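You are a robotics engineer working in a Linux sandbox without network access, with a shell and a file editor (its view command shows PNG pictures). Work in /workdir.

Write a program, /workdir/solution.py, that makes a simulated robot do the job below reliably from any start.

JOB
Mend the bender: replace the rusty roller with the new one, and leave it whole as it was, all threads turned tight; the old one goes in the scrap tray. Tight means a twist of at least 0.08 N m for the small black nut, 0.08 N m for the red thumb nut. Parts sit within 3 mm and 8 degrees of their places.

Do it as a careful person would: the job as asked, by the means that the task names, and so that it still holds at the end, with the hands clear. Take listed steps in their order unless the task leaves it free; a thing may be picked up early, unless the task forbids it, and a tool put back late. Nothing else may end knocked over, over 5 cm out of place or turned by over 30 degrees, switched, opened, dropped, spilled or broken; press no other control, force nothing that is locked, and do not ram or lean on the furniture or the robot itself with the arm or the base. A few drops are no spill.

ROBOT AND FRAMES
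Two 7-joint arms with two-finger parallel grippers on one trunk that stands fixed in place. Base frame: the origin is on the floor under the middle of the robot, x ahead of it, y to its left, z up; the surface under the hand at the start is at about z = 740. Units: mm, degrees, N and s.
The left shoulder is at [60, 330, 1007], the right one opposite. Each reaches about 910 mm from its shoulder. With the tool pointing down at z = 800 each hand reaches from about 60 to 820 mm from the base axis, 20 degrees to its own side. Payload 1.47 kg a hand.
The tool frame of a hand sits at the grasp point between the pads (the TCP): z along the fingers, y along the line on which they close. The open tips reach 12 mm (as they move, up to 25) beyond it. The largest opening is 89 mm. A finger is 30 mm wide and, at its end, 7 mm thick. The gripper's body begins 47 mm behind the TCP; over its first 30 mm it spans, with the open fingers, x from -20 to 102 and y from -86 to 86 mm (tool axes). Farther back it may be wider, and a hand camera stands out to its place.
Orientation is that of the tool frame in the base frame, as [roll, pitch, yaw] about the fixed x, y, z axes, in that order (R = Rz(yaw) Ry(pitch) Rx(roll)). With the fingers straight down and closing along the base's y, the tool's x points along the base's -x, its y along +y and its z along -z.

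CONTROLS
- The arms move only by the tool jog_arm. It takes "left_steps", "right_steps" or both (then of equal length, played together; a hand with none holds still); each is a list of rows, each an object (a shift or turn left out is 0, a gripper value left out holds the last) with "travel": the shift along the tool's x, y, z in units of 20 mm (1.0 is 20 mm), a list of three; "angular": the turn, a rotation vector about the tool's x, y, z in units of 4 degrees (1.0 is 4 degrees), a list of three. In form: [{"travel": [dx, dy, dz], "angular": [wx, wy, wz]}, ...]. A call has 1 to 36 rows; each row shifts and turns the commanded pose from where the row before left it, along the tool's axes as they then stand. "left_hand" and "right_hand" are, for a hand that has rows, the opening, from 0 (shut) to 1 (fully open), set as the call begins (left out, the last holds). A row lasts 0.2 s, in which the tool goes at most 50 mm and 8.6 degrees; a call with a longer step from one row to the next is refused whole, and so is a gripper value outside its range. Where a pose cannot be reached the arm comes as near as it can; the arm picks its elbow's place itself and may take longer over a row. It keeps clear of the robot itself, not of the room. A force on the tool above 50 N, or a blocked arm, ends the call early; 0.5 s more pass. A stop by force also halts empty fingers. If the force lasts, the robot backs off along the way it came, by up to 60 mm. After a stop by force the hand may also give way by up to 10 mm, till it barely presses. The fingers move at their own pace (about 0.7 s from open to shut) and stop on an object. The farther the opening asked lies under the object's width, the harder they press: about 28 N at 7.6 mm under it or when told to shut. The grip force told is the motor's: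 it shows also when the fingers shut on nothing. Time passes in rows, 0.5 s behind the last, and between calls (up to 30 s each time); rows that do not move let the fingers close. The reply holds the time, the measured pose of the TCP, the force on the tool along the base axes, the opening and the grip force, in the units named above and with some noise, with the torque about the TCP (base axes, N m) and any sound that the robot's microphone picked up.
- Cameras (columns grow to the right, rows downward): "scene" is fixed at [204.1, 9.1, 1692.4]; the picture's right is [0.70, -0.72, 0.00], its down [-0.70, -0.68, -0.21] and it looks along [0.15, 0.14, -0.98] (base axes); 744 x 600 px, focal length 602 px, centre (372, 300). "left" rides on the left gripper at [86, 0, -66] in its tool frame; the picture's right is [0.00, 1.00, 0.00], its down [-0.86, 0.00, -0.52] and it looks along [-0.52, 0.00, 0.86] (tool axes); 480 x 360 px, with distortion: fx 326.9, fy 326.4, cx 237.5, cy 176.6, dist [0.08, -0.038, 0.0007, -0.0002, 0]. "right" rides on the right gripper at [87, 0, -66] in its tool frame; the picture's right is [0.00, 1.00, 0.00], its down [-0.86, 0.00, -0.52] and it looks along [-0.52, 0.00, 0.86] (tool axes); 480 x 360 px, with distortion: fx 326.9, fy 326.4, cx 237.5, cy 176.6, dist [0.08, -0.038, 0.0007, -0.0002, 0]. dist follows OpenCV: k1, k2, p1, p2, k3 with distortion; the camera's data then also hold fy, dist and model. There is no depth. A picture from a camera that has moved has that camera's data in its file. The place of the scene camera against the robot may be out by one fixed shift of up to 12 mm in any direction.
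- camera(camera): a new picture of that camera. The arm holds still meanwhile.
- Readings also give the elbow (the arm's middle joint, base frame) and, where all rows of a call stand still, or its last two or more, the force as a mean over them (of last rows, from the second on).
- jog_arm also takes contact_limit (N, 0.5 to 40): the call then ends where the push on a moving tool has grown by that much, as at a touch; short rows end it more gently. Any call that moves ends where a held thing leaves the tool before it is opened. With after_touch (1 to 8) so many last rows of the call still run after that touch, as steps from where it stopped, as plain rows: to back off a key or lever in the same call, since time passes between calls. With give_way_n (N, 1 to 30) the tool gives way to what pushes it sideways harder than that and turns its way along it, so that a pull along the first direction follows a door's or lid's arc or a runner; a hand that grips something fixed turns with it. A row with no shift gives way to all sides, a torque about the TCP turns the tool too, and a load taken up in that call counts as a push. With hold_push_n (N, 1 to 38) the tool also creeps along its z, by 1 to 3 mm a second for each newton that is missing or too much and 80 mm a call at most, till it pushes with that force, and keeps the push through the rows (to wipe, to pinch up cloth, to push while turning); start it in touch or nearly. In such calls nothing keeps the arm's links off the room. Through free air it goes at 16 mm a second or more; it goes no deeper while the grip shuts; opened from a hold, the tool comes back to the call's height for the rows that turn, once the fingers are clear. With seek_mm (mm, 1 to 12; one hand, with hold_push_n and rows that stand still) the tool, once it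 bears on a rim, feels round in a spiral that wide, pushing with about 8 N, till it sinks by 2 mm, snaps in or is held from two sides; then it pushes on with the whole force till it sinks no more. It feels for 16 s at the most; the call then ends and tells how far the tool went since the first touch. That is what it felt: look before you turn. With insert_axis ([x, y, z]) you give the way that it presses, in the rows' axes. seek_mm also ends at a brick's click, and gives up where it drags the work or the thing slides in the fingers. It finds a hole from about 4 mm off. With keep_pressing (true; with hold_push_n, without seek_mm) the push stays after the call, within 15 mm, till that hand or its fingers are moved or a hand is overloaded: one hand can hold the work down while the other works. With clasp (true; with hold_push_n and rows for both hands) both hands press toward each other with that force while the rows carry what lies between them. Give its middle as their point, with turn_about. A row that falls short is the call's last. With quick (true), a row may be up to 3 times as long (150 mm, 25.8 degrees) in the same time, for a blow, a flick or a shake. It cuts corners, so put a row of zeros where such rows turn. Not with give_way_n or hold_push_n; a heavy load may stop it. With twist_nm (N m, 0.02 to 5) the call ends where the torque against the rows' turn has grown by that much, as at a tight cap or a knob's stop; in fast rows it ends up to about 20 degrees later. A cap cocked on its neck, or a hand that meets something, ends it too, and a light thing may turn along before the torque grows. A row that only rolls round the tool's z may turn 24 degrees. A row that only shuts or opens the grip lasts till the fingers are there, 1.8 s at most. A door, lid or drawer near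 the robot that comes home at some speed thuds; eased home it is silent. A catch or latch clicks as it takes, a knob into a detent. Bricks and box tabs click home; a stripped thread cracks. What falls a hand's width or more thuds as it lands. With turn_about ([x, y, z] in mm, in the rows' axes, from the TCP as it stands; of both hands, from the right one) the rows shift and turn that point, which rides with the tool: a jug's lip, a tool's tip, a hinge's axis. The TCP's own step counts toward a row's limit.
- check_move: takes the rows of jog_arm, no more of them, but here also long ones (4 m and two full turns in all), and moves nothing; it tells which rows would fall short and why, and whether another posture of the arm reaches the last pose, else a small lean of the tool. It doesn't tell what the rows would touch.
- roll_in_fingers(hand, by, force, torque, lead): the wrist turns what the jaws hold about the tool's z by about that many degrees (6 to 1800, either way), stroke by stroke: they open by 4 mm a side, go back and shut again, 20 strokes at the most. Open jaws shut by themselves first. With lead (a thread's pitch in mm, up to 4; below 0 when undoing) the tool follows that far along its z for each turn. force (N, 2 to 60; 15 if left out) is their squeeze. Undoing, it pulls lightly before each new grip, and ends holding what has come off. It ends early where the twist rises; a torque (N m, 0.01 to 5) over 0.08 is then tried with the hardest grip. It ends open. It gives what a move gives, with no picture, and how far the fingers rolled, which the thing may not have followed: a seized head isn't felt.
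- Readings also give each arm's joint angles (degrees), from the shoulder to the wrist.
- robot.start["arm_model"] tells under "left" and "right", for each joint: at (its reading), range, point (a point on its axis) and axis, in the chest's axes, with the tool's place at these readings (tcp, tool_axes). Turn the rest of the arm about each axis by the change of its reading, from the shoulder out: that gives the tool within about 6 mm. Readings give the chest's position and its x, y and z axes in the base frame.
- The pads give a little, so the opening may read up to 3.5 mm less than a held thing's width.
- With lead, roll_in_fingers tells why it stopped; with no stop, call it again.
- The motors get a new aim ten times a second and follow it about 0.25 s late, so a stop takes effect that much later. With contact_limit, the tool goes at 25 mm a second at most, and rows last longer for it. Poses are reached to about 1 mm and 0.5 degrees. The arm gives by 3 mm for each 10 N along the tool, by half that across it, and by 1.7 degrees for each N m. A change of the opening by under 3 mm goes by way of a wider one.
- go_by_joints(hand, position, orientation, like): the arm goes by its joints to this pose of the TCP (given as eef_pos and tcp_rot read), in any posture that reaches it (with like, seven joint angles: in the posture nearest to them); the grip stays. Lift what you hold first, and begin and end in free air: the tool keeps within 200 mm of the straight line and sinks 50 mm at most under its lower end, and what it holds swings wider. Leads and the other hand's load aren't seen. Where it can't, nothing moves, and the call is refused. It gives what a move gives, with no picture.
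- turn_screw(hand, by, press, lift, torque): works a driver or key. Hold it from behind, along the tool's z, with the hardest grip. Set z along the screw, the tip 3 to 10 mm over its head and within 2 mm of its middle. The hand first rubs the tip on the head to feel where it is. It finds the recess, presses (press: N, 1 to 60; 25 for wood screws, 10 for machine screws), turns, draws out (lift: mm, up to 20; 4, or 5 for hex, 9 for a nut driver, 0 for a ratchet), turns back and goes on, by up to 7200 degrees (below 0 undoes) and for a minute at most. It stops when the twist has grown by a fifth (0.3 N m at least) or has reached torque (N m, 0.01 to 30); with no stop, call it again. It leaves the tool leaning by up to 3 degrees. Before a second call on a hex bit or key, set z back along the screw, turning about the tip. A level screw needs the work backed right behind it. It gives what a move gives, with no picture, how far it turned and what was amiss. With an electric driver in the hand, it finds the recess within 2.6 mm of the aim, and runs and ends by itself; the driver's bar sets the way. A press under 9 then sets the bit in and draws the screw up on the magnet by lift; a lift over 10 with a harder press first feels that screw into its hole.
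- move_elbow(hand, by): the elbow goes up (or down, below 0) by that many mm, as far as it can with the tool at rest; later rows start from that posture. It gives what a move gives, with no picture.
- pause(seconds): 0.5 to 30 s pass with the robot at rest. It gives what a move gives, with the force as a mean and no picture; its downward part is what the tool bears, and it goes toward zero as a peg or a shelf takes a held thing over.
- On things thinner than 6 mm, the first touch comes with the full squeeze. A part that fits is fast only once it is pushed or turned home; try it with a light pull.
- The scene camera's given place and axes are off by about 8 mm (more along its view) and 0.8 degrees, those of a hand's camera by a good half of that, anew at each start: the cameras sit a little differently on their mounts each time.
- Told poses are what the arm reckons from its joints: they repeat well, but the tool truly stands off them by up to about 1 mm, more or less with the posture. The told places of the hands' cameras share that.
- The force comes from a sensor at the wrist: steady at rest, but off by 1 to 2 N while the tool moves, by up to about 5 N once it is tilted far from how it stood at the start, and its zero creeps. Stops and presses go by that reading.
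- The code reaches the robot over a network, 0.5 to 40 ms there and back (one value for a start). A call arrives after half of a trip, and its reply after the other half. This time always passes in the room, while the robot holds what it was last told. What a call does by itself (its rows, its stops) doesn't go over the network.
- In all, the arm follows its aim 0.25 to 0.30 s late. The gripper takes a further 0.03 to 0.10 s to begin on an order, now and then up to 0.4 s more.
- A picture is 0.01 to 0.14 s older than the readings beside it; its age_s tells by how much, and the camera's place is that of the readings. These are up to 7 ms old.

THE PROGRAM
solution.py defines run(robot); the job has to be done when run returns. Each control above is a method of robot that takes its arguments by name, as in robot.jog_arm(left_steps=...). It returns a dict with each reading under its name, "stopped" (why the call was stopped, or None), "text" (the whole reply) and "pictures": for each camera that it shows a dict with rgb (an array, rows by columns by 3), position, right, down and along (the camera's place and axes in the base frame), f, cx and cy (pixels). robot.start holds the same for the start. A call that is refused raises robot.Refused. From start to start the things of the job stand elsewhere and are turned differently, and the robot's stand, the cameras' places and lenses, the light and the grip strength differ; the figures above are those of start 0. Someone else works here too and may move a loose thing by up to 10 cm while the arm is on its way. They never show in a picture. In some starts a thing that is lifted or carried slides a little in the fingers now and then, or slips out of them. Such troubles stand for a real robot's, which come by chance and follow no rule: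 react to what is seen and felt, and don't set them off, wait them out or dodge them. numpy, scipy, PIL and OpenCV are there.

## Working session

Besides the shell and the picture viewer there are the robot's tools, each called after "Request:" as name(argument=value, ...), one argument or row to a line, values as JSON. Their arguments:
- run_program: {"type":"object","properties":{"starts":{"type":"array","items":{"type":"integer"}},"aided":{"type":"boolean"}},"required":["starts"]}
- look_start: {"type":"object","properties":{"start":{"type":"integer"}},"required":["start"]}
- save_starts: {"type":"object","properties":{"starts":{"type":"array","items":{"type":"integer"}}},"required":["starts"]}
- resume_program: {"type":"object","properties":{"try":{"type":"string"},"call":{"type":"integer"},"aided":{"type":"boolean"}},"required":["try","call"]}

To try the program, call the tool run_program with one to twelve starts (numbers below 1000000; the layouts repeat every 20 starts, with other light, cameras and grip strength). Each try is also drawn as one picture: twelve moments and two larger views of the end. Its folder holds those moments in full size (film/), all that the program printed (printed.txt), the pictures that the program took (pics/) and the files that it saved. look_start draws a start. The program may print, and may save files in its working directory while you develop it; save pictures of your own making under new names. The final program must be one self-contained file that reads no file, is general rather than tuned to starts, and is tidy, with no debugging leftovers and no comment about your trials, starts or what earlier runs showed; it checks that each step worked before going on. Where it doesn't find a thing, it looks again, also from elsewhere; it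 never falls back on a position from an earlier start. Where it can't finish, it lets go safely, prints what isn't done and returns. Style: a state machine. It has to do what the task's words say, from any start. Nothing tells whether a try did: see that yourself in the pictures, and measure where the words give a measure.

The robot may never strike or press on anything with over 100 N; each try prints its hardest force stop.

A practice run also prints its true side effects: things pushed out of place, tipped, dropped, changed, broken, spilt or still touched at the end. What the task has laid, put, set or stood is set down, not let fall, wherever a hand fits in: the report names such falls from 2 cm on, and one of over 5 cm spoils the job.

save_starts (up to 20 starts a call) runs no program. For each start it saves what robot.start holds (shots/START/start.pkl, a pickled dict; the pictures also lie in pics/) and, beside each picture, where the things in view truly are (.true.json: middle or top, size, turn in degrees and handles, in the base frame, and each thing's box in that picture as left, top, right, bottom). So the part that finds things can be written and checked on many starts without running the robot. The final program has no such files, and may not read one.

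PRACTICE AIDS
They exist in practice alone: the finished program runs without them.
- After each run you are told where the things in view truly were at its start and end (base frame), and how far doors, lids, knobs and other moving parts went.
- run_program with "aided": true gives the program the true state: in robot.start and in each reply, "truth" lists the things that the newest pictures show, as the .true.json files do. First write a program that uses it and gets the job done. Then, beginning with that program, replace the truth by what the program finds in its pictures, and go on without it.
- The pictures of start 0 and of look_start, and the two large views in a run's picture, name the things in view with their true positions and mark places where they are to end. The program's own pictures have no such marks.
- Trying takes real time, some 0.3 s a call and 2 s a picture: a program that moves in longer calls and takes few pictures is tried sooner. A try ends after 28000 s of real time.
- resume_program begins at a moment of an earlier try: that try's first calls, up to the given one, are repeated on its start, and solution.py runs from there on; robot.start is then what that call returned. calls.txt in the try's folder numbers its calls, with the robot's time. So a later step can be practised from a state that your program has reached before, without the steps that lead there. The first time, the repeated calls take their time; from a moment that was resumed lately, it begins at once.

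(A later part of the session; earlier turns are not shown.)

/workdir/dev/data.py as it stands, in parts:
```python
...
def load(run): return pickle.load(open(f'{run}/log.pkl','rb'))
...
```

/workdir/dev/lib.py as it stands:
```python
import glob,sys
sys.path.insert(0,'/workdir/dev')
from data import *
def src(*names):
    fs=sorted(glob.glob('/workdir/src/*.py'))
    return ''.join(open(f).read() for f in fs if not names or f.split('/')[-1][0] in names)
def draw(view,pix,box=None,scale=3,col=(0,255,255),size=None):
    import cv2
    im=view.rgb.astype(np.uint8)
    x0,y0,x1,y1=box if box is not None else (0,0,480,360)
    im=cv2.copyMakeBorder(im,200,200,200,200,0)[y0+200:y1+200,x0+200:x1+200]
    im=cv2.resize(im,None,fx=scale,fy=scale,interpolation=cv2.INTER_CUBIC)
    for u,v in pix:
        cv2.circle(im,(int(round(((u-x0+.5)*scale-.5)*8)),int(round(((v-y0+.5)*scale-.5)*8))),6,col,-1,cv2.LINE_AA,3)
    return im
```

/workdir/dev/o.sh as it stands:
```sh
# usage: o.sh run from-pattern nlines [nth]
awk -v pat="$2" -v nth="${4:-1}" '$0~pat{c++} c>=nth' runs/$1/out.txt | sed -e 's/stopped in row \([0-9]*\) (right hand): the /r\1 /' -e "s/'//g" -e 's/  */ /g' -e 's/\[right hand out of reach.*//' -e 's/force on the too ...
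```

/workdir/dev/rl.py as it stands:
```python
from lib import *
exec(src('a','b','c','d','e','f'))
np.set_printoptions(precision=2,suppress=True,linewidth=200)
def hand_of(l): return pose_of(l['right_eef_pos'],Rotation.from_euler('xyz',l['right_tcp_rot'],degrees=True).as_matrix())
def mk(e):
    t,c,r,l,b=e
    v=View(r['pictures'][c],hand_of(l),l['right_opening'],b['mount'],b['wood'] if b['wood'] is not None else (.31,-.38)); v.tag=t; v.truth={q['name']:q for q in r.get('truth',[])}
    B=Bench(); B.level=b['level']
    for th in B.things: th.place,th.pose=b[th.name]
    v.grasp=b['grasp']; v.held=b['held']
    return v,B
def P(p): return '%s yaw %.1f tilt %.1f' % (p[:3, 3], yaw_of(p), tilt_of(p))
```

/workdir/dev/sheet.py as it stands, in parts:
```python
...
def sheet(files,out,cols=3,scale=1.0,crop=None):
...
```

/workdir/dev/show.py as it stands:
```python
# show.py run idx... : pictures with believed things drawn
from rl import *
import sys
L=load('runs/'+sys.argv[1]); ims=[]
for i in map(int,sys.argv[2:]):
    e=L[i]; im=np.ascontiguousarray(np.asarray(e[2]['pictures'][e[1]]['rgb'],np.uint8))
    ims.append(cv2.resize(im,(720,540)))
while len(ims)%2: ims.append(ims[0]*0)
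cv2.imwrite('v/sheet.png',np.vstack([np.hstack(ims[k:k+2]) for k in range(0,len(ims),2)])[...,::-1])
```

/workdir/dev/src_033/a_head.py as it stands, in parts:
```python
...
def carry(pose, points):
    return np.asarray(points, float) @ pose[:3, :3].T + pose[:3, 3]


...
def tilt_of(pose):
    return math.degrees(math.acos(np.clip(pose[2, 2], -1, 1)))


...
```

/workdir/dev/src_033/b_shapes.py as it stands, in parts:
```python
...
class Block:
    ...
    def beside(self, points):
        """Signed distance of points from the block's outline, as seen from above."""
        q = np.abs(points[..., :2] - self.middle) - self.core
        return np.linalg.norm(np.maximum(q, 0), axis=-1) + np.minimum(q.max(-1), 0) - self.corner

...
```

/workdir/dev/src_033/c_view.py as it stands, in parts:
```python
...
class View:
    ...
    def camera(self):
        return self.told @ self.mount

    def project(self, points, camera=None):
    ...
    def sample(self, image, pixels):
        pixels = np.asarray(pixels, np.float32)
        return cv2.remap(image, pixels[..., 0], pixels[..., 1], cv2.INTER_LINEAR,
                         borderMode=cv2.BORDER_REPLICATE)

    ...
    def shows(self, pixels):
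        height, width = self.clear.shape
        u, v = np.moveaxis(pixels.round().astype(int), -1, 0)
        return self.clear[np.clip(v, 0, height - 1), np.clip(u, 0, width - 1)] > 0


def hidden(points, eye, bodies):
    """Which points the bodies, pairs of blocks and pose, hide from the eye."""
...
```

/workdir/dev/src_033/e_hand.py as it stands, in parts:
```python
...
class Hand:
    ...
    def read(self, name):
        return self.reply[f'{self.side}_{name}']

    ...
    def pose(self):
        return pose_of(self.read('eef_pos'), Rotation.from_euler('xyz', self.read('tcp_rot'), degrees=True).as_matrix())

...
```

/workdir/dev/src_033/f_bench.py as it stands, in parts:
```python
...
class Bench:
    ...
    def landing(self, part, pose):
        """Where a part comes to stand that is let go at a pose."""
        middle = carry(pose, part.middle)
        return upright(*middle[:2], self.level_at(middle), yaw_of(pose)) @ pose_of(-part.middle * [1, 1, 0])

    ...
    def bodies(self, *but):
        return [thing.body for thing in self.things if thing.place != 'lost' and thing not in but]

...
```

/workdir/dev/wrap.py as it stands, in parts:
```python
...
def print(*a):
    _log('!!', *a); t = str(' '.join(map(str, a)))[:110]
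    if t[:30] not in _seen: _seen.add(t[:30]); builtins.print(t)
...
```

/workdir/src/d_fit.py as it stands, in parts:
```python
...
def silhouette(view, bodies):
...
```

```bash
cd /workdir; sh dev/o.sh 034_start84 "STATE put_on" 62; echo ......; sh dev/o.sh 034_start84 "#318" 110
```

```text
STATE put_on new roller cpu 17
 #166 jog_ 4 t390 [409.4 -29.1 869.9 -91. 0.1 0. ] F [0.3, -0.3, -1.6] Mz 0.0 op 14.0 J7 -47.4 
 TRUTH new roller [410.0, -29.0, 836.0] 179.0 tilt 0 [818.0, 854.0]
 #167 jog_ 10 t392 [402. 119.9 884.4 -89.6 0.1 -0.1] F [0.5, -0.1, -1.3] Mz 0.0 op 14.0 J7 -33.5 
 TRUTH new roller [403.0, 120.0, 850.0] -180.0 tilt 0 [832.0, 869.0]
 #168 pic 31
 look_at_post [402.69 120.16 739.4 ] yaw 0.3 tilt 0.0
 seen_in_hand new roller [ 0.42 0.49 52.7 ] (was [ 0.32 0.43 52.7 ]) q 0.89
 #169 jog_ 6 t394 [402.1 120. 873.6 -89.6 0.1 -0.1] F [0.2, -0.2, -1.2] Mz 0.0 op 14.0 J7 -34.0 
 TRUTH new roller [403.0, 120.0, 840.0] -180.0 tilt 0 [821.0, 858.0]
 #170 jog_ 36 t402 [402.1 120.1 819.7 -89.6 0.1 -0.1] F [0.0, -0.2, -1.4] Mz 0.0 op 14.0 J7 -33.1 {give_way_n: 1, contact_limit: 7} 
 TRUTH new roller [403.0, 120.0, 783.0] -180.0 tilt 0 [764.0, 801.0]
 #171 jog_ 7 t404 [402.3 120.2 815.2 -89.6 0.1 -0.1] F [0.1, -0.4, 0.3] Mz 0.0 op 14.0 J7 -33.0 {give_way_n: 1, contact_limit: 7} r7 TOUCH
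 TRUTH new roller [403.0, 120.0, 778.0] -180.0 tilt 0 [760.0, 796.0]
 #172 jog_ 4 t406 [402.4 120.3 815.1 -89.6 0.1 -0. ] F [-2.2, -3.8, 7.8] Mz 0.03 op 14.0 J7 -33.1 {give_way_n: 1, contact_limit: 11} 
 #173 jog_ 2 t406 [402.4 120.2 815.1 -89.6 -0. 0.2] F [-0.4, -0.4, 3.2] Mz 0.02 op 14.0 J7 -33.2 
 #174 jog_ 5 t408 [402.4 120.1 815.1 -89.6 0.1 0.2] F [0.1, -0.5, 0.5] Mz 0.01 op 14.0 J7 -33.2 {give_way_n: 1, contact_limit: 7} r5 TOUCH
 #175 jog_ 4 t409 [402.4 120.2 815.1 -89.6 -0. 0.2] F [-2.3, -3.5, 7.8] Mz 0.0 op 14.0 J7 -33.2 {give_way_n: 1, contact_limit: 11} 
 #176 jog_ 2 t410 [402.4 120.2 815.1 -89.6 -0. 0.2] F [-1.0, -1.7, 4.3] Mz 0.0 op 14.0 J7 -33.1 
 #177 jog_ 5 t412 [402.4 120. 815.1 -89.6 0.1 0.2] F [-0.3, -0.4, 1.3] Mz -0.01 op 14.0 J7 -33.1 {give_way_n: 1, contact_limit: 7} r5 TOUCH
 #178 jog_ 4 t413 [402.5 120.2 815.1 -89.6 -0. 0.2] F [-2.4, -3.4, 7.8] Mz 0.0 op 14.0 J7 -33.1 {give_way_n: 1, contact_limit: 11} 
 #179 jog_ 2 t414 [402.4 120.2 815.1 -89.6 -0. 0.2] F [0.1, -1.6, 3.7] Mz 0.01 op 14.0 J7 -33.1 
 #180 jog_ 5 t415 [402.4 120.1 815.1 -89.6 -0. 0.2] F [-0.2, -0.4, 1.1] Mz 0.0 op 14.0 J7 -33.1 {give_way_n: 1, contact_limit: 7} r5 TOUCH
 #181 jog_ 4 t417 [402.4 120.2 815.1 -89.6 -0. 0.2] F [-2.4, -3.4, 7.6] Mz 0.0 op 14.0 J7 -33.0 {give_way_n: 1, contact_limit: 11} 
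 #182 jog_ 2 t418 [402.3 120.1 815.1 -89.6 -0.1 0.3] F [1.3, 0.3, 3.1] Mz 0.01 op 14.0 J7 -33.0 
 #183 jog_ 5 t419 [402.2 120. 815.1 -89.6 -0. 0.2] F [-0.1, -0.4, 0.7] Mz 0.0 op 14.0 J7 -33.0 {give_way_n: 1, contact_limit: 7} r5 TOUCH
 #184 jog_ 4 t421 [402.4 120.2 815.1 -89.6 -0.1 0.2] F [-2.7, -3.6, 7.8] Mz 0.0 op 14.0 J7 -33.0 {give_way_n: 1, contact_limit: 11} 
 #185 jog_ 2 t422 [402.4 120.2 815.1 -89.6 -0.1 0.2] F [0.0, 0.3, 3.3] Mz 0.0 op 14.0 J7 -33.0 
 #186 jog_ 5 t423 [402.3 120. 815.1 -89.6 -0. 0.2] F [0.0, -0.5, 0.7] Mz 0.0 op 14.0 J7 -33.0 {give_way_n: 1, contact_limit: 7} r5 TOUCH
 #187 jog_ 4 t424 [402.4 120.2 815.1 -89.6 -0.1 0.2] F [-2.5, -3.8, 7.9] Mz 0.0 op 14.0 J7 -33.0 {give_way_n: 1, contact_limit: 11} 
 #188 jog_ 2 t425 [402.4 120.1 815.1 -89.6 -0.1 0.3] F [-0.2, 0.0, 3.5] Mz -0.01 op 14.0 J7 -33.0 
 #189 jog_ 5 t427 [402.4 119.9 815.1 -89.6 -0. 0.2] F [-0.3, -0.4, 1.5] Mz 0.0 op 14.0 J7 -33.0 {give_way_n: 1, contact_limit: 7} r5 TOUCH
 #190 jog_ 4 t428 [402.5 120.1 815.1 -89.6 -0. 0.2] F [-2.6, -3.7, 7.7] Mz 0.0 op 14.0 J7 -33.0 {give_way_n: 1, contact_limit: 11} 
 #191 jog_ 2 t429 [402.5 120.1 815.1 -89.6 -0. 0.2] F [-2.7, -1.9, 4.7] Mz -0.01 op 14.0 J7 -33.0 
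 #192 jog_ 5 t431 [402.5 120. 815.1 -89.6 -0. 0.2] F [-0.5, -0.5, 0.7] Mz 0.0 op 14.0 J7 -33.0 {give_way_n: 1, contact_limit: 7} r5 TOUCH
 #193 jog_ 4 t432 [402.5 120.1 815. -89.6 -0. 0.2] F [-2.6, -3.9, 7.7] Mz 0.0 op 14.0 J7 -33.0 {give_way_n: 1, contact_limit: 11} 
 #194 jog_ 2 t433 [402.6 120.2 815.1 -89.6 0.1 0.1] F [-3.4, -3.8, 5.2] Mz -0.01 op 14.0 J7 -33.0 
 #195 jog_ 5 t434 [402.5 120.1 815. -89.6 0.1 0.2] F [-0.4, -0.6, 0.5] Mz 0.01 op 14.0 J7 -33.0 {give_way_n: 1, contact_limit: 7} r5 TOUCH
 #196 jog_ 3 t436 [402.6 120.1 815. -89.6 0.1 0.2] F [-2.5, -3.2, 7.8] Mz 0.01 op 14.0 J7 -32.9 {give_way_n: 1, contact_limit: 11} 
 #197 jog_ 2 t437 [402.5 120.2 815. -89.6 -0. 0.1] F [-0.8, -3.7, 5.0] Mz 0.02 op 14.0 J7 -32.8 
 #198 jog_ 5 t438 [402.5 120.1 815. -89.6 0.1 0.1] F [-0.2, -0.6, 0.9] Mz 0.0 op 14.0 J7 -32.9 {give_way_n: 1, contact_limit: 7} r5 TOUCH
 #199 jog_ 3 t439 [402.5 120.2 815. -89.6 -0. 0.2] F [-2.2, -3.5, 7.5] Mz 0.0 op 14.0 J7 -32.9 {give_way_n: 1, contact_limit: 11} 
 #200 jog_ 2 t440 [402.4 120.2 815. -89.7 -0. 0.2] F [1.3, -1.4, 3.7] Mz 0.03 op 14.0 J7 -32.7 
 #201 jog_ 5 t442 [402.1 120.2 815. -89.8 -0.1 -0.1] F [0.2, 0.1, 0.8] Mz 0.0 op 14.0 J7 -32.4 {give_way_n: 1, contact_limit: 7} r5 TOUCH
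 #202 jog_ 3 t443 [402.2 120.4 815. -89.8 -0.1 -0.1] F [-1.8, -2.9, 7.7] Mz -0.01 op 14.0 J7 -32.3 {give_way_n: 1, contact_limit: 11} 
 #203 jog_ 2 t444 [402.1 120.2 815. -89.8 -0.2 -0. ] F [1.0, 0.2, 3.2] Mz 0.02 op 14.0 J7 -32.3 
 #204 jog_ 5 t445 [402.2 120.2 815. -89.8 -0.1 0. ] F [0.0, -0.1, 0.9] Mz 0.0 op 14.0 J7 -32.4 {give_way_n: 1, contact_limit: 7} r5 TOUCH
 #205 jog_ 3 t446 [402.2 120.3 815. -89.8 -0.2 -0. ] F [-2.3, -3.6, 8.0] Mz 0.0 op 14.0 J7 -32.3 {give_way_n: 1, contact_limit: 11} 
 #206 jog_ 2 t447 [401.9 119.8 815. -89.8 -0.3 0.2] F [1.9, 1.6, 2.7] Mz 0.01 op 14.0 J7 -32.3 
 #207 jog_ 5 t449 [401.9 119.8 814.9 -89.8 -0.3 0.2] F [-0.1, -0.1, 1.8] Mz 0.01 op 14.0 J7 -32.3 {give_way_n: 1, contact_limit: 7} r5 TOUCH
 #208 jog_ 3 t450 [402.2 120.2 814.9 -89.8 -0.4 0.3] F [-1.4, -2.3, 7.4] Mz 0.01 op 14.0 J7 -32.3 {give_way_n: 1, contact_limit: 11} 
 #209 jog_ 2 t451 [402.1 119.6 814.9 -89.7 -0. 0.3] F [1.7, 3.2, 0.9] Mz -0.01 op 14.0 J7 -32.7 
 #210 jog_ 5 t452 [402. 119.7 814.8 -89.7 -0.1 0.2] F [0.4, 0.4, 1.1] Mz 0.0 op 14.0 J7 -32.5 {give_way_n: 1, contact_limit: 7} r5 TOUCH
 #211 jog_ 3 t454 [402. 119.7 814.8 -89.7 -0.1 0.2] F [0.3, 0.1, 1.2] Mz 0.01 op 14.0 J7 -32.5 {give_way_n: 1, contact_limit: 11} r3 TOUCH
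 #212 jog_ 2 t455 [402.5 119.5 817.2 -89.5 0. 0.3] F [-0.7, 3.2, -2.1] Mz 0.0 op 14.0 J7 -32.9 
 TRUTH new roller [403.0, 120.0, 780.0] -180.0 tilt 0 [762.0, 799.0]
 #213 jog_ 5 t456 [402.2 119.6 814.8 -89.7 -0.1 0.2] F [-0.6, 1.0, 0.6] Mz 0.0 op 14.0 J7 -32.6 {give_way_n: 1, contact_limit: 7} r5 TOUCH
 TRUTH new roller [403.0, 120.0, 778.0] -180.0 tilt 0 [760.0, 796.0]
 #214 jog_ 3 t458 [402.3 119.7 814.8 -89.7 -0.1 0.2] F [-3.1, -2.9, 7.8] Mz -0.01 op 14.0 J7 -32.5 {give_way_n: 1, contact_limit: 11} 
!! put_on: the new roller does not go on the post
STATE recover new roller cpu 18
 #215 jog_ 18 t462 [402.4 118.8 880.4 -89.7 -0.1 0.2] F [0.1, 0.2, -1.4] Mz 0.0 op 14.0 J7 -33.6 {contact_limit: 10} 
......
STATE take crank cpu 53
 #320 jog_ 15 t634 [ 418.8 0.5 813.6 -147.5 -0.1 45. ] F [0.4, 0.2, 0.2] Mz 0.03 op 34.9 J7 -29.9 {right_hand: 0.39} 
 #321 pic 54
 settle crank [441.13 13.88 739.4 ] yaw -147.7 tilt 0.0 q 0.69
 #322 jog_ 1 t635 [ 418.6 -0.5 808.4 -147.5 -0.1 45. ] F [0.4, 0.1, 0.4] Mz 0.03 op 34.9 J7 -29.7 
 #323 jog_ 10 t638 [ 418.7 -0.4 768.8 -147.5 -0.1 45. ] F [0.5, 0.3, 0.6] Mz 0.03 op 34.9 J7 -28.8 {contact_limit: 5} 
 #324 jog_ 1 t639 [ 418.8 -0.4 768.9 -147.5 -0.1 44.9] F [0.4, 0.1, 1.1] Mz 0.03 op 25.9 J7 -28.8 {right_hand: 0.0} 
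 #325 pic 55
 seen_in_hand crank [-2.33 0.02 39.33] (was [-2.05 -0. 39.61]) q 0.99
STATE lift crank cpu 53
 #326 jog_ 3 t640 [ 418.3 -0.6 780.8 -147.5 -0.1 45. ] F [0.4, 0.3, -0.3] Mz 0.02 op 25.9 J7 -28.8 {contact_limit: 15} 
 TRUTH crank [413.0, -4.0, 772.0] -148.0 tilt 0 [752.0, 793.0]
STATE put_aside crank cpu 53
 #328 jog_ 2 t641 [ 418.4 -1. 814.1 -147.5 -0.1 44.9] F [0.7, 0.0, -0.1] Mz 0.05 op 25.9 J7 -29.0 
 TRUTH crank [413.0, -5.0, 806.0] -148.0 tilt 0 [785.0, 826.0]
 #329 jog_ 14 t644 [537. 27.5 815.4 -44.6 -0. 45. ] F [-0.2, 0.2, -0.4] Mz -0.04 op 25.9 J7 -94.2 
 TRUTH crank [543.0, 22.0, 807.0] -45.0 tilt 0 [786.0, 827.0]
 #330 jog_ 3 t646 [536.3 27.5 798.9 -44.7 -0.1 44.9] F [-0.1, 0.3, -0.2] Mz -0.01 op 25.9 J7 -94.9 
 TRUTH crank [542.0, 22.0, 790.0] -45.0 tilt 0 [769.0, 811.0]
 #331 pic 56
 #333 jog_ 1 t647 [536.6 27.2 814.6 -44.7 0. 44.9] F [0.1, -0.1, -0.4] Mz -0.03 op 25.9 J7 -94.3 
 TRUTH crank [542.0, 22.0, 806.0] -45.0 tilt 0 [785.0, 827.0]
 #334 jog_ 6 t648 [496.5 -46.9 814.9 -89.8 0.1 45.1] F [0.5, 0.3, -0.1] Mz 0.03 op 25.9 J7 -59.9 
 TRUTH crank [497.0, -55.0, 806.0] -90.0 tilt 0 [785.0, 826.0]
 #335 jog_ 3 t650 [496.2 -46.5 798.6 -89.7 0.1 45.1] F [0.3, 0.0, -0.2] Mz 0.03 op 25.9 J7 -60.6 
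 TRUTH crank [497.0, -54.0, 790.0] -90.0 tilt 0 [769.0, 810.0]
 #336 pic 57
 #338 jog_ 1 t651 [495.7 -46.4 814.4 -89.7 0.1 45.1] F [0.0, 0.0, -0.5] Mz 0.0 op 25.9 J7 -60.0 
 TRUTH crank [496.0, -54.0, 806.0] -90.0 tilt 0 [785.0, 826.0]
 #339 jog_ 11 t654 [531.2 157.8 814.5 -89.7 0.1 45. ] F [0.1, -0.3, -0.2] Mz 0.02 op 25.9 J7 -47.7 
 TRUTH crank [532.0, 150.0, 805.0] -90.0 tilt 2 [783.0, 828.0]
 #340 jog_ 3 t655 [531.6 157.5 799.1 -89.7 0.1 45. ] F [0.2, 0.0, -0.1] Mz 0.03 op 25.9 J7 -48.4 
 TRUTH crank [532.0, 149.0, 790.0] -90.0 tilt 2 [767.0, 812.0]
 #341 pic 58
 #343 jog_ 4 t657 [532.3 157.1 863.1 -89.7 0.1 45. ] F [0.0, -0.1, -0.6] Mz 0.01 op 25.9 J7 -46.3 
 TRUTH crank [533.0, 149.0, 854.0] -90.0 tilt 2 [831.0, 876.0]
 #344 jog_ 13 t660 [291.3 108.2 862.6 -89.7 0.1 45. ] F [0.2, 0.1, -0.4] Mz 0.01 op 25.9 J7 -29.3 
 TRUTH crank [292.0, 101.0, 853.0] -90.0 tilt 2 [830.0, 875.0]
 #345 jog_ 6 t662 [292. 109. 798.4 -89.7 0. 45. ] F [0.3, 0.1, -0.1] Mz 0.03 op 25.9 J7 -36.5 
 TRUTH crank [292.0, 101.0, 789.0] -90.0 tilt 2 [766.0, 812.0]
 #346 pic 59
 #348 jog_ 1 t663 [291.9 108.8 814.2 -89.7 0.1 45. ] F [0.0, 0.3, -0.4] Mz 0.0 op 25.9 J7 -34.4 
 TRUTH crank [293.0, 101.0, 805.0] -90.0 tilt 2 [782.0, 827.0]
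 #349 jog_ 7 t665 [315.1 229.7 815.5 -89.7 0.1 45. ] F [0.3, -0.2, -0.3] Mz 0.01 op 25.9 J7 -33.8 
 TRUTH crank [316.0, 222.0, 806.0] -90.0 tilt 2 [784.0, 829.0]
 #350 jog_ 3 t666 [316.3 229.4 799. -89.7 0.1 45. ] F [0.0, 0.2, -0.3] Mz 0.0 op 25.9 J7 -34.7 
 TRUTH crank [317.0, 222.0, 789.0] -90.0 tilt 3 [767.0, 812.0]
 #351 pic 60
 #353 jog_ 1 t667 [315.8 229. 814.6 -89.7 0.1 44.9] F [0.0, 0.3, -0.6] Mz -0.01 op 25.9 J7 -33.7 
 TRUTH crank [317.0, 221.0, 805.0] -90.0 tilt 2 [783.0, 828.0]
 #354 jog_ 12 t670 [316. -10.4 814.8 -89.6 0. 45.1] F [0.3, 0.2, -0.4] Mz 0.02 op 25.9 J7 -39.3 
 TRUTH crank [317.0, -19.0, 805.0] -90.0 tilt 3 [782.0, 828.0]
 #355 jog_ 3 t671 [315.7 -10.4 798.1 -89.7 0.1 45. ] F [0.0, 0.4, -0.2] Mz 0.0 op 25.9 J7 -41.3 
 TRUTH crank [316.0, -19.0, 788.0] -90.0 tilt 3 [766.0, 811.0]
 #356 pic 61
!! put_aside: there is no free place for the crank
STATE recover crank cpu 55
 #357 jog_ 16 t675 [315.6 -11. 861.6 -89.7 0. 45. ] F [0.4, -0.1, -0.2] Mz 0.03 op 25.9 J7 -34.3 {contact_limit: 10} 
 TRUTH crank [316.0, -19.0, 852.0] -90.0 tilt 3 [829.0, 874.0]
 #358 jog_ 11 t678 [ 315.7 -10.3 1075.2 -89.6 0. 45. ] F [0.2, 0.4, -0.1] Mz 0.02 op 25.9 J7 -23.1 
 TRUTH crank [316.0, -18.0, 1065.0] -90.0 tilt 3 [1042.0, 1088.0]
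 #359 go_b 0 t680 [ 329. -22.8 847. -101.9 18.2 -7.1] F [0.5, 0.3, -0.3] Mz 0.01 op 25.9 J7 -22.4 
 TRUTH crank [327.0, -35.0, 847.0] -83.0 tilt 52 [796.0, 899.0]
 #360 go_b 0 t682 [ 369.2 -18.2 1111.5 -115. -1.5 0.3] F [0.4, -0.2, -0.1] Mz 0.0 op 25.9 J7 -20.2 
 TRUTH crank [364.0, -31.0, 1110.0] -116.0 tilt 38 [1064.0, 1156.0]
STATE put_aside crank cpu 55
 #362 jog_ 15 t686 [ 393.4 -105.1 834.8 -44.9 -0.1 44.7] F [0.5, 0.3, -0.3] Mz 0.04 op 25.9 J7 -148.5 
 TRUTH crank [400.0, -111.0, 824.0] -45.0 tilt 6 [798.0, 849.0]
 #363 jog_ 4 t687 [ 393. -104.7 798.9 -45. 0. 44.7] F [0.1, 0.3, -0.2] Mz 0.0 op 25.9 J7 -152.0 
 TRUTH crank [399.0, -111.0, 788.0] -45.0 tilt 6 [762.0, 813.0]
 #364 pic 62
 #366 jog_ 1 t688 [ 392.3 -104.4 814.5 -45. 0.1 44.7] F [0.1, 0.3, -0.6] Mz 0.01 op 25.9 J7 -150.8 
 TRUTH crank [399.0, -111.0, 803.0] -45.0 tilt 6 [778.0, 829.0]
 #367 jog_ 10 t690 [572.4 -80.3 815.4 -44.9 0. 44.7] F [0.1, 0.1, -0.1] Mz -0.02 op 25.9 J7 -141.2 
 TRUTH crank [579.0, -86.0, 804.0] -45.0 tilt 6 [779.0, 830.0]
 #368 jog_ 3 t692 [572.8 -80.7 799.4 -45. -0. 44.7] F [0.2, 0.3, -0.2] Mz 0.02 op 25.9 J7 -141.9 
 TRUTH crank [579.0, -87.0, 788.0] -45.0 tilt 6 [763.0, 814.0]
 #369 pic 63
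 #371 jog_ 1 t693 [572. -80.3 814.3 -45. 0.1 44.7] F [-0.1, 0.4, -0.4] Mz 0.01 op 25.9 J7 -141.0 
 TRUTH crank [579.0, -87.0, 803.0] -45.0 tilt 6 [778.0, 829.0]
 #372 jog_ 13 t696 [ 319.8 -128.3 814.1 -44.9 -0. 44.6] F [0.0, 0.0, -0.2] Mz -0.01 op 25.9 J7 -152.3 
 TRUTH crank [326.0, -134.0, 803.0] -45.0 tilt 6 [777.0, 829.0]
 #373 jog_ 3 t697 [ 320.5 -128.4 798.7 -45. -0. 44.7] F [0.1, 0.0, -0.2] Mz -0.01 op 25.9 J7 -154.6 
 TRUTH crank [327.0, -134.0, 787.0] -45.0 tilt 6 [762.0, 813.0]
 #374 pic 64
 #376 jog_ 2 t698 [ 320.4 -128.4 823. -45. -0. 44.7] F [0.2, 0.0, -0.7] Mz -0.01 op 25.9 J7 -151.0 
 TRUTH crank [327.0, -134.0, 812.0] -45.0 tilt 6 [786.0, 837.0]
 #377 jog_ 24 t704 [351.8 350. 822.1 -89.6 -0.2 45.1] F [0.2, 0.1, -0.5] Mz 0.01 op 25.9 J7 -92.3 
 TRUTH crank [352.0, 341.0, 809.0] -90.0 tilt 13 [778.0, 840.0]
 #378 jog_ 4 t705 [352.6 349.5 799.3 -89.5 -0.1 45.1] F [0.3, 0.0, -0.3] Mz 0.03 op 25.9 J7 -96.1 
 TRUTH crank [353.0, 340.0, 786.0] -90.0 tilt 13 [755.0, 817.0]
 #379 pic 65
 #381 jog_ 1 t707 [352.2 350.2 815.1 -89.6 -0.1 44.8] F [0.7, 0.0, -0.3] Mz 0.07 op 25.9 J7 -92.3 
 TRUTH crank [353.0, 341.0, 802.0] -90.0 tilt 13 [771.0, 833.0]
 #382 jog_ 4 t708 [280.2 349.5 814.8 -89.7 -0.1 44.8] F [0.5, -0.1, -0.2] Mz 0.05 op 25.9 J7 -97.4 
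 TRUTH crank [281.0, 341.0, 802.0] -90.0 tilt 13 [771.0, 832.0]
 #383 jog_ 3 t709 [280.6 349.6 798.6 -89.6 -0.1 44.8] F [0.4, 0.0, -0.4] Mz 0.04 op 25.9 J7 -101.5 
 TRUTH crank [281.0, 341.0, 786.0] -90.0 tilt 13 [755.0, 816.0]
 #384 pic 66
!! put_aside: no clear pose of the hand is in reach
STATE recover crank cpu 56
 #385 jog_ 16 t713 [280.2 349.7 862.3 -89.6 -0.1 44.9] F [0.3, 0.1, -0.5] Mz 0.03 op 25.9 J7 -86.0 {contact_limit: 10} 
 TRUTH crank [281.0, 341.0, 849.0] -90.0 tilt 13 [819.0, 880.0]
STATE put_aside crank cpu 56
!! put_aside: no clear pose of the hand is in reach
STATE recover crank cpu 56
STATE put_aside crank cpu 56
!! put_aside: no clear pose of the hand is in reach
STATE recover crank cpu 56
STATE put_aside crank cpu 56
```

```bash
cd /workdir; python3 dev/show.py 034_start84 56 57 59 62; sh dev/o.sh 034_start84 "STATE search crank" 40 2 | grep -v TRUTH | tail -28
```

```text
 #313 jog_ 8 t624 [ 422.9 -0.2 841.2 -157.3 0.1 0.2] F [0.4, 0.2, 0.5] Mz 0.0 op 88.9 J7 27.1 
 #314 pic 52
 #316 jog_ 15 t628 [407.4 6. 841.5 -67.3 -0. -0.1] F [0.6, 0.1, 0.3] Mz -0.01 op 88.9 J7 -57.1 
 #317 pic 53
 settle crank [440.91 14.46 739.4 ] yaw -147.7 tilt 0.0 q 0.79
 settle crank [441.24 14.38 739.4 ] yaw -147.6 tilt 0.0 q 0.76
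STATE take crank cpu 53
 #320 jog_ 15 t634 [ 418.8 0.5 813.6 -147.5 -0.1 45. ] F [0.4, 0.2, 0.2] Mz 0.03 op 34.9 J7 -29.9 {right_hand: 0.39} 
 #321 pic 54
 settle crank [441.13 13.88 739.4 ] yaw -147.7 tilt 0.0 q 0.69
 #322 jog_ 1 t635 [ 418.6 -0.5 808.4 -147.5 -0.1 45. ] F [0.4, 0.1, 0.4] Mz 0.03 op 34.9 J7 -29.7 
 #323 jog_ 10 t638 [ 418.7 -0.4 768.8 -147.5 -0.1 45. ] F [0.5, 0.3, 0.6] Mz 0.03 op 34.9 J7 -28.8 {contact_limit: 5} 
 #324 jog_ 1 t639 [ 418.8 -0.4 768.9 -147.5 -0.1 44.9] F [0.4, 0.1, 1.1] Mz 0.03 op 25.9 J7 -28.8 {right_hand: 0.0} 
 #325 pic 55
 seen_in_hand crank [-2.33 0.02 39.33] (was [-2.05 -0. 39.61]) q 0.99
STATE lift crank cpu 53
 #326 jog_ 3 t640 [ 418.3 -0.6 780.8 -147.5 -0.1 45. ] F [0.4, 0.3, -0.3] Mz 0.02 op 25.9 J7 -28.8 {contact_limit: 15} 
STATE put_aside crank cpu 53
 #328 jog_ 2 t641 [ 418.4 -1. 814.1 -147.5 -0.1 44.9] F [0.7, 0.0, -0.1] Mz 0.05 op 25.9 J7 -29.0 
 #329 jog_ 14 t644 [537. 27.5 815.4 -44.6 -0. 45. ] F [-0.2, 0.2, -0.4] Mz -0.04 op 25.9 J7 -94.2 
 #330 jog_ 3 t646 [536.3 27.5 798.9 -44.7 -0.1 44.9] F [-0.1, 0.3, -0.2] Mz -0.01 op 25.9 J7 -94.9 
 #331 pic 56
 #333 jog_ 1 t647 [536.6 27.2 814.6 -44.7 0. 44.9] F [0.1, -0.1, -0.4] Mz -0.03 op 25.9 J7 -94.3 
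 #334 jog_ 6 t648 [496.5 -46.9 814.9 -89.8 0.1 45.1] F [0.5, 0.3, -0.1] Mz 0.03 op 25.9 J7 -59.9 
 #335 jog_ 3 t650 [496.2 -46.5 798.6 -89.7 0.1 45.1] F [0.3, 0.0, -0.2] Mz 0.03 op 25.9 J7 -60.6 
 #336 pic 57
 #338 jog_ 1 t651 [495.7 -46.4 814.4 -89.7 0.1 45.1] F [0.0, 0.0, -0.5] Mz 0.0 op 25.9 J7 -60.0 
 #339 jog_ 11 t654 [531.2 157.8 814.5 -89.7 0.1 45. ] F [0.1, -0.3, -0.2] Mz 0.02 op 25.9 J7 -47.7 
```

View /workdir/v/sheet.png

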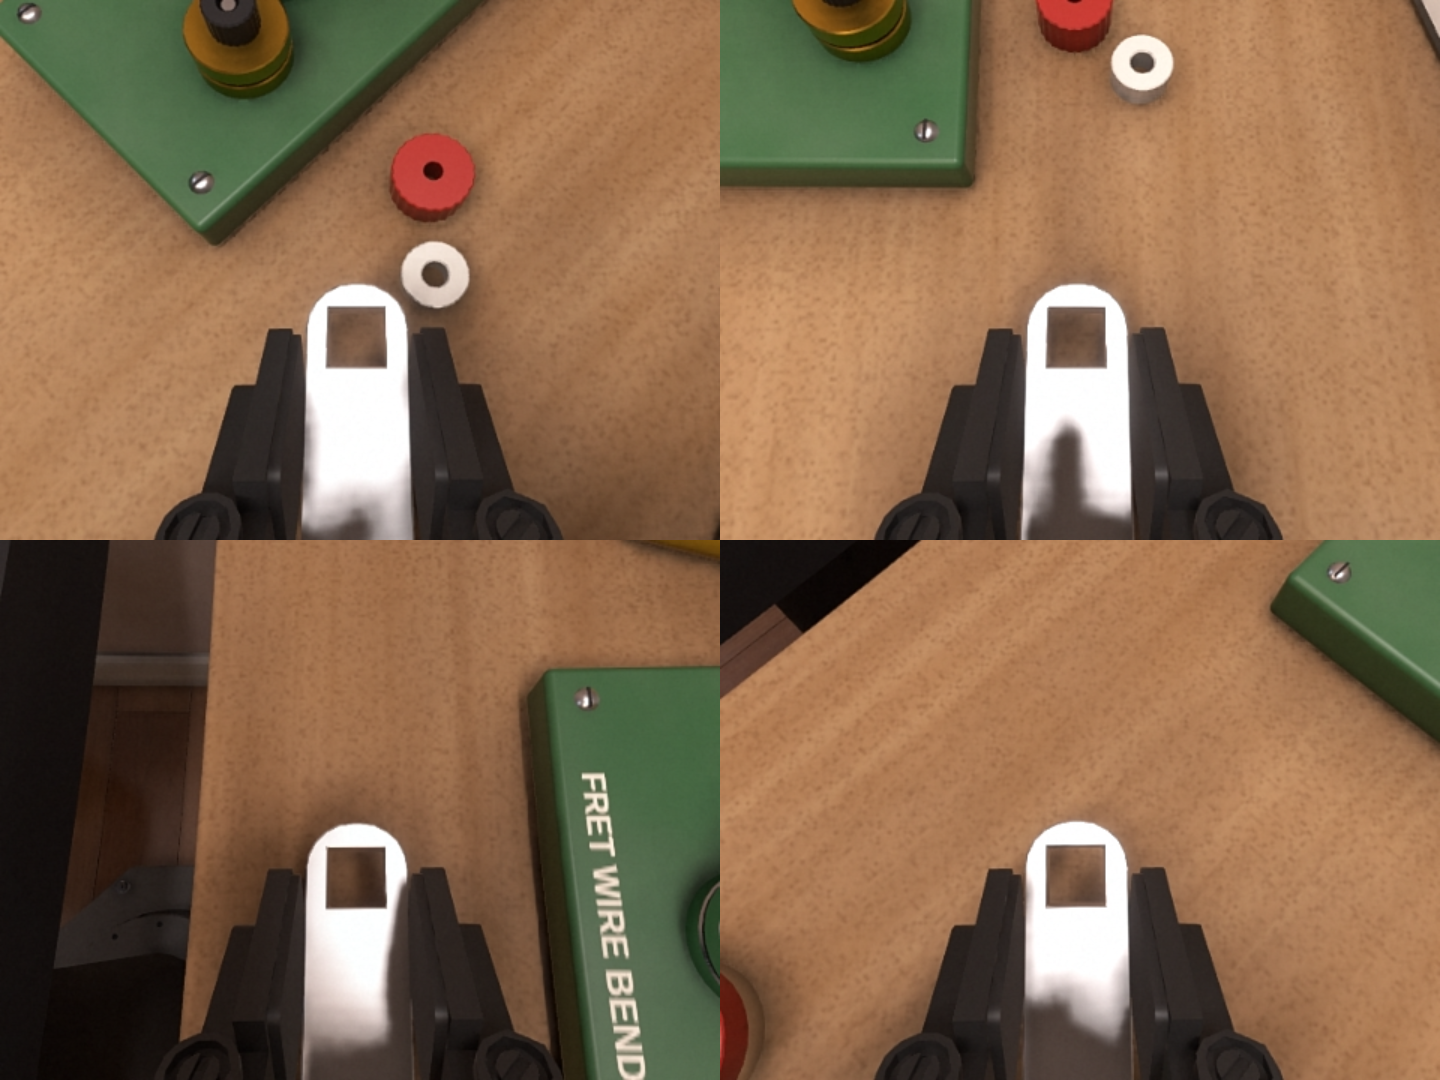

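```bash
cd /workdir; python3 - <<'E'
import glob,re
for f in sorted(glob.glob('runs/0[123]*/out.txt')):
    L=open(f,errors='replace').read().split('\n'); L=[l for l in L if 'TRUTH' not in l]
    for a,b,c in zip(L,L[1:],L[2:]):
        if 'go_b' in b and 'go_b' in c and 'park' not in a: print(f.split('/')[1],'|',a.strip()[:66],'|',b.strip()[:66])
E
cat > dev/t29.py <<'E'
from rl import *
import os
def counts(v,B,part,pose):
    points = B.ground.points.reshape(-1, 2)
    points = np.c_[points, np.full(len(points), B.level)]
    points = points[np.linalg.norm(points - pose[:3, 3], axis=1) < 120]
    points = points[part.blocks[0].beside(carry(np.linalg.inv(pose), points)) < 12]
    pixels = v.project(points)
    keep = v.shows(pixels) & ~hidden(points, v.camera[:3, 3], B.bodies())
    bare=v.sample(v.masks['bare'],pixels[None])[0]
    op=cv2.erode(v.clear*(1-silhouette(v,B.bodies())),np.ones((15,15),np.uint8))
    k2=v.sample(op,pixels[None])[0]>0
    return len(points),keep.sum(),bare[keep].mean() if keep.any() else -1,k2.sum(),bare[k2].mean() if k2.any() else -1
R=[]
for run in sorted(glob.glob('runs/03[0134]*')):
    if not os.path.exists(run+'/log.pkl'): continue
    L=load(run)
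    for i,e in enumerate(L):
        if e[0]=='put_aside' and e[4]['held']:
            v,B=mk(e); part=[t for t in B.things if t.name==v.held][0]
            if tilt_of(part.pose)>60: continue
            c=counts(v,B,part,B.landing(part,part.pose)); R.append((run[5:],i,v.held[:5],*c))
for n in ('crank','white','red t','new r','rusty'):
    X=np.array([r[3:] for r in R if r[2]==n])
    if len(X): print(n,len(X),np.percentile(X,[0,5,50,100],axis=0).T.round(2).tolist())
for r in R:
    if r[5]<0.7 or 0<=r[7]<0.8: print(r[:5],round(r[5],2),r[6],round(r[7],2))
E
python3 dev/t29.py 2>&1 | sed 's/np.int64//g' | cut -c1-250
```

```text
026_start13 | #166 jog_ 9 t458 [ 358.3  -71.1 1075.1 -176.     0.2   97.4] F [0. | #167 go_b 0 t460 [ 180.9  178.4 1213.2 -117.2    6.    59.3] F [0.
026_start18 | #351 jog_ 10 t953 [ 243.   -28.7 1075.6 -190.1   -0.1   50.2] F [- | #352 go_b 0 t956 [ 277.5  -59.4 1106.5 -155.4  -25.7   13.5] F [0.
027_start10 | #78 jog_ 9 t291 [ 442.9 -137.  1076.  -140.     0.    -0.1] F [-0. | #79 go_b 0 t294 [ 484.4   74.3 1500.2 -119.7  -57.9   86.7] F [-0.
034_start84 | #358 jog_ 11 t678 [ 315.7  -10.3 1075.2  -89.6    0.    45. ] F [0 | #359 go_b 0 t680 [ 329.   -22.8  847.  -101.9   18.2   -7.1] F [0.
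crank 58 [[331.0, 332.7, 340.0, 354.0], [0.0, 0.0, 0.0, 276.0], [-1.0, -1.0, -1.0, 1.0], [0.0, 0.0, 0.0, 199.0], [-1.0, -1.0, -1.0, 1.0]]
white 55 [[99.0, 99.0, 101.0, 102.0], [0.0, 0.0, 0.0, 75.0], [-1.0, -1.0, -1.0, 0.97], [0.0, 0.0, 0.0, 42.0], [-1.0, -1.0, -1.0, 1.0]]
red t 35 [[121.0, 122.0, 127.0, 130.0], [0.0, 0.0, 0.0, 65.0], [-1.0, -1.0, -1.0, 0.97], [0.0, 0.0, 0.0, 30.0], [-1.0, -1.0, -1.0, 1.0]]
new r 4 [[194.0, 194.0, 194.5, 196.0], [0.0, 0.0, 0.0, 0.0], [-1.0, -1.0, -1.0, -1.0], [0.0, 0.0, 0.0, 0.0], [-1.0, -1.0, -1.0, -1.0]]
('030_start21', 15, 'red t', 127, (0)) -1 0 -1
('030_start21', 34, 'crank', 337, (0)) -1 0 -1
('030_start22', 15, 'red t', 122, (0)) -1 0 -1
('030_start22', 19, 'white', 102, (0)) -1 0 -1
('030_start22', 23, 'crank', 333, (9)) 0.56 5 1.0
('030_start24', 15, 'red t', 128, (0)) -1 0 -1
('030_start24', 19, 'white', 101, (0)) -1 0 -1
('030_start24', 23, 'crank', 333, (1)) 0.0 0 -1
('030_start25', 20, 'white', 100, (0)) -1 0 -1
('030_start25', 29, 'crank', 351, (0)) -1 0 -1
('030_start26', 15, 'red t', 128, (0)) -1 0 -1
('030_start27', 21, 'white', 102, (0)) -1 0 -1
('030_start31', 21, 'white', 101, (0)) -1 0 -1
('030_start31', 66, 'crank', 350, (0)) -1 0 -1
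('030_start31', 79, 'red t', 126, (0)) -1 0 -1
('030_start34', 20, 'red t', 128, (0)) -1 0 -1
('030_start34', 24, 'white', 102, (0)) -1 0 -1
('030_start35', 15, 'red t', 127, (0)) -1 0 -1
('030_start35', 22, 'white', 102, (0)) -1 0 -1
('030_start35', 26, 'crank', 334, (6)) 0.0 0 -1
('030_start35', 27, 'crank', 352, (94)) 0.79 68 0.78
('031_start21', 30, 'crank', 333, (0)) -1 0 -1
('031_start22', 15, 'red t', 122, (0)) -1 0 -1
('031_start22', 19, 'white', 102, (0)) -1 0 -1
('031_start26', 15, 'red t', 129, (0)) -1 0 -1
('031_start26', 24, 'crank', 343, (0)) -1 0 -1
('031_start27', 27, 'red t', 126, (0)) -1 0 -1
('031_start27', 31, 'white', 99, (0)) -1 0 -1
('031_start27', 35, 'crank', 333, (0)) -1 0 -1
('031_start32', 15, 'red t', 127, (0)) -1 0 -1
('031_start32', 24, 'crank', 345, (0)) -1 0 -1
('031_start34', 15, 'red t', 129, (0)) -1 0 -1
('031_start34', 19, 'white', 102, (0)) -1 0 -1
('031_start34', 38, 'new r', 194, (0)) -1 0 -1
('033_start61', 15, 'red t', 130, (0)) -1 0 -1
('033_start61', 19, 'white', 100, (0)) -1 0 -1
('033_start61', 23, 'crank', 354, (0)) -1 0 -1
('033_start62', 15, 'red t', 121, (0)) -1 0 -1
('033_start62', 19, 'white', 102, (0)) -1 0 -1
('033_start62', 23, 'crank', 333, (5)) 0.5 0 -1
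('033_start63', 15, 'red t', 127, (0)) -1 0 -1
('033_start63', 19, 'white', 102, (0)) -1 0 -1
('033_start63', 23, 'crank', 334, (1)) 0.38 0 -1
('033_start67', 15, 'red t', 128, (0)) -1 0 -1
('033_start67', 19, 'white', 101, (0)) -1 0 -1
('033_start67', 23, 'crank', 333, (0)) -1 0 -1
('033_start68', 15, 'red t', 126, (0)) -1 0 -1
('033_start68', 19, 'white', 101, (0)) -1 0 -1
('033_start68', 23, 'crank', 335, (0)) -1 0 -1
('033_start69', 15, 'red t', 129, (0)) -1 0 -1
('033_start69', 19, 'white', 101, (0)) -1 0 -1
('033_start69', 23, 'crank', 334, (0)) -1 0 -1
('033_start71', 15, 'red t', 129, (0)) -1 0 -1
('033_start71', 19, 'white', 99, (0)) -1 0 -1
('033_start71', 23, 'crank', 353, (0)) -1 0 -1
('033_start74', 15, 'red t', 129, (0)) -1 0 -1
('033_start74', 19, 'white', 101, (0)) -1 0 -1
('033_start74', 23, 'crank', 334, (0)) -1 0 -1
('033_start75', 15, 'red t', 129, (0)) -1 0 -1
('033_start75', 19, 'white', 101, (0)) -1 0 -1
('033_start75', 23, 'crank', 334, (25)) 0.6 6 1.0
('033_start77', 15, 'red t', 128, (0)) -1 0 -1
('033_start77', 22, 'white', 101, (0)) -1 0 -1
('033_start77', 26, 'crank', 343, (2)) 0.0 0 -1
('033_start80', 15, 'red t', 128, (0)) -1 0 -1
('033_start80', 19, 'white', 102, (0)) -1 0 -1
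('033_start80', 23, 'crank', 351, (0)) -1 0 -1
('033_start82', 15, 'red t', 127, (0)) -1 0 -1
('033_start82', 19, 'white', 101, (0)) -1 0 -1
('033_start82', 23, 'crank', 331, (0)) -1 0 -1
('034_start83', 15, 'red t', 127, (0)) -1 0 -1
('034_start83', 19, 'white', 99, (0)) -1 0 -1
('034_start83', 23, 'crank', 352, (0)) -1 0 -1
('034_start84', 15, 'red t', 127, (0)) -1 0 -1
('034_start84', 19, 'white', 101, (0)) -1 0 -1
('034_start84', 23, 'crank', 341, (0)) -1 0 -1
('034_start84', 32, 'new r', 195, (0)) -1 0 -1
('034_start84', 58, 'crank', 352, (0)) -1 0 -1
('034_start84', 59, 'crank', 353, (0)) -1 0 -1
('034_start84', 60, 'crank', 351, (0)) -1 0 -1
('034_start84', 61, 'crank', 352, (0)) -1 0 -1
('034_start84', 64, 'crank', 334, (0)) -1 0 -1
('034_start84', 65, 'crank', 331, (0)) -1 0 -1
('034_start85', 15, 'red t', 127, (0)) -1 0 -1
('034_start85', 19, 'white', 101, (0)) -1 0 -1
('034_start85', 23, 'crank', 352, (0)) -1 0 -1
('034_start85', 32, 'new r', 194, (0)) -1 0 -1
('034_start85', 60, 'crank', 338, (0)) -1 0 -1
('034_start87', 15, 'red t', 126, (0)) -1 0 -1
('034_start87', 19, 'white', 102, (0)) -1 0 -1
('034_start87', 23, 'crank', 333, (0)) -1 0 -1
('034_start87', 45, 'crank', 339, (134)) 0.65 67 0.73
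('034_start90', 15, 'red t', 127, (0)) -1 0 -1
('034_start90', 24, 'crank', 334, (0)) -1 0 -1
('034_start90', 25, 'crank', 352, (0)) -1 0 -1
('034_start90', 40, 'new r', 196, (0)) -1 0 -1
('034_start91', 15, 'red t', 127, (0)) -1 0 -1
('034_start91', 19, 'white', 102, (0)) -1 0 -1
('034_start91', 23, 'crank', 333, (0)) -1 0 -1
('034_start91', 57, 'white', 100, (0)) -1 0 -1
('034_start91', 58, 'white', 101, (0)) -1 0 -1
('034_start93', 15, 'red t', 128, (0)) -1 0 -1
('034_start93', 19, 'white', 101, (0)) -1 0 -1
('034_start93', 23, 'crank', 341, (0)) -1 0 -1
('034_start93', 53, 'crank', 350, (0)) -1 0 -1
('034_start95', 15, 'red t', 128, (0)) -1 0 -1
('034_start95', 19, 'white', 101, (0)) -1 0 -1
('034_start95', 51, 'crank', 340, (0)) -1 0 -1
('034_start95', 64, 'white', 101, (0)) -1 0 -1
('034_start97', 15, 'red t', 126, (0)) -1 0 -1
('034_start97', 42, 'white', 101, (0)) -1 0 -1
('034_start97', 46, 'crank', 334, (0)) -1 0 -1
```

```bash
cd /workdir; cat > dev/t30.py <<'E'
from rl import *
ims=[]
for run,i in [('033_start61',15),('033_start61',19),('033_start61',23),('034_start84',57)]:
    L=load('runs/'+run); v,B=mk(L[i]); part=[t for t in B.things if t.name==v.held][0]
    pose=B.landing(part,part.pose); print(P(part.pose),P(pose),[(t.name,t.place) for t in B.things])
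    points = B.ground.points.reshape(-1, 2)
    points = np.c_[points, np.full(len(points), B.level)]
    points = points[np.linalg.norm(points - pose[:3, 3], axis=1) < 120]
    points = points[part.blocks[0].beside(carry(np.linalg.inv(pose), points)) < 12]
    px=v.project(points); print(v.shows(px).sum(),hidden(points,v.camera[:3,3],B.bodies()).sum(),len(px))
    v.rgb[v.clear==0]*=0.5
    ims.append(draw(v,px,scale=1.5))
cv2.imwrite('v/sheet.png',np.vstack([np.hstack(ims[:2]),np.hstack(ims[2:])])[...,::-1])
E
python3 dev/t30.py
```

```text
[352.99  20.38 811.64] yaw 0.0 tilt 0.0 [352.99  20.38 759.7 ] yaw 0.0 tilt 0.0 [('bender', 'table'), ('scrap tray', 'loose'), ('rusty roller', 'post'), ('new roller', 'loose'), ('crank', 'post'), ('white spacer', 'post'), ('red thumb nut', 'hand')]
14 130 130
[352.7   20.16 796.4 ] yaw -89.8 tilt 0.0 [352.7   20.16 759.7 ] yaw -89.8 tilt 0.0 [('bender', 'table'), ('scrap tray', 'loose'), ('rusty roller', 'post'), ('new roller', 'loose'), ('crank', 'post'), ('white spacer', 'hand'), ('red thumb nut', 'loose')]
72 100 100
[352.32  20.25 786.  ] yaw -90.2 tilt 0.1 [352.31  20.25 759.7 ] yaw -90.2 tilt 0.0 [('bender', 'table'), ('scrap tray', 'loose'), ('rusty roller', 'post'), ('new roller', 'loose'), ('crank', 'hand'), ('white spacer', 'loose'), ('red thumb nut', 'loose')]
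74 354 354
[517.51  46.19 769.4 ] yaw -44.8 tilt 0.1 [517.5   46.19 739.4 ] yaw -44.8 tilt 0.0 [('bender', 'table'), ('scrap tray', 'loose'), ('rusty roller', 'tray'), ('new roller', 'post'), ('crank', 'hand'), ('white spacer', 'loose'), ('red thumb nut', 'loose')]
331 143 331
```

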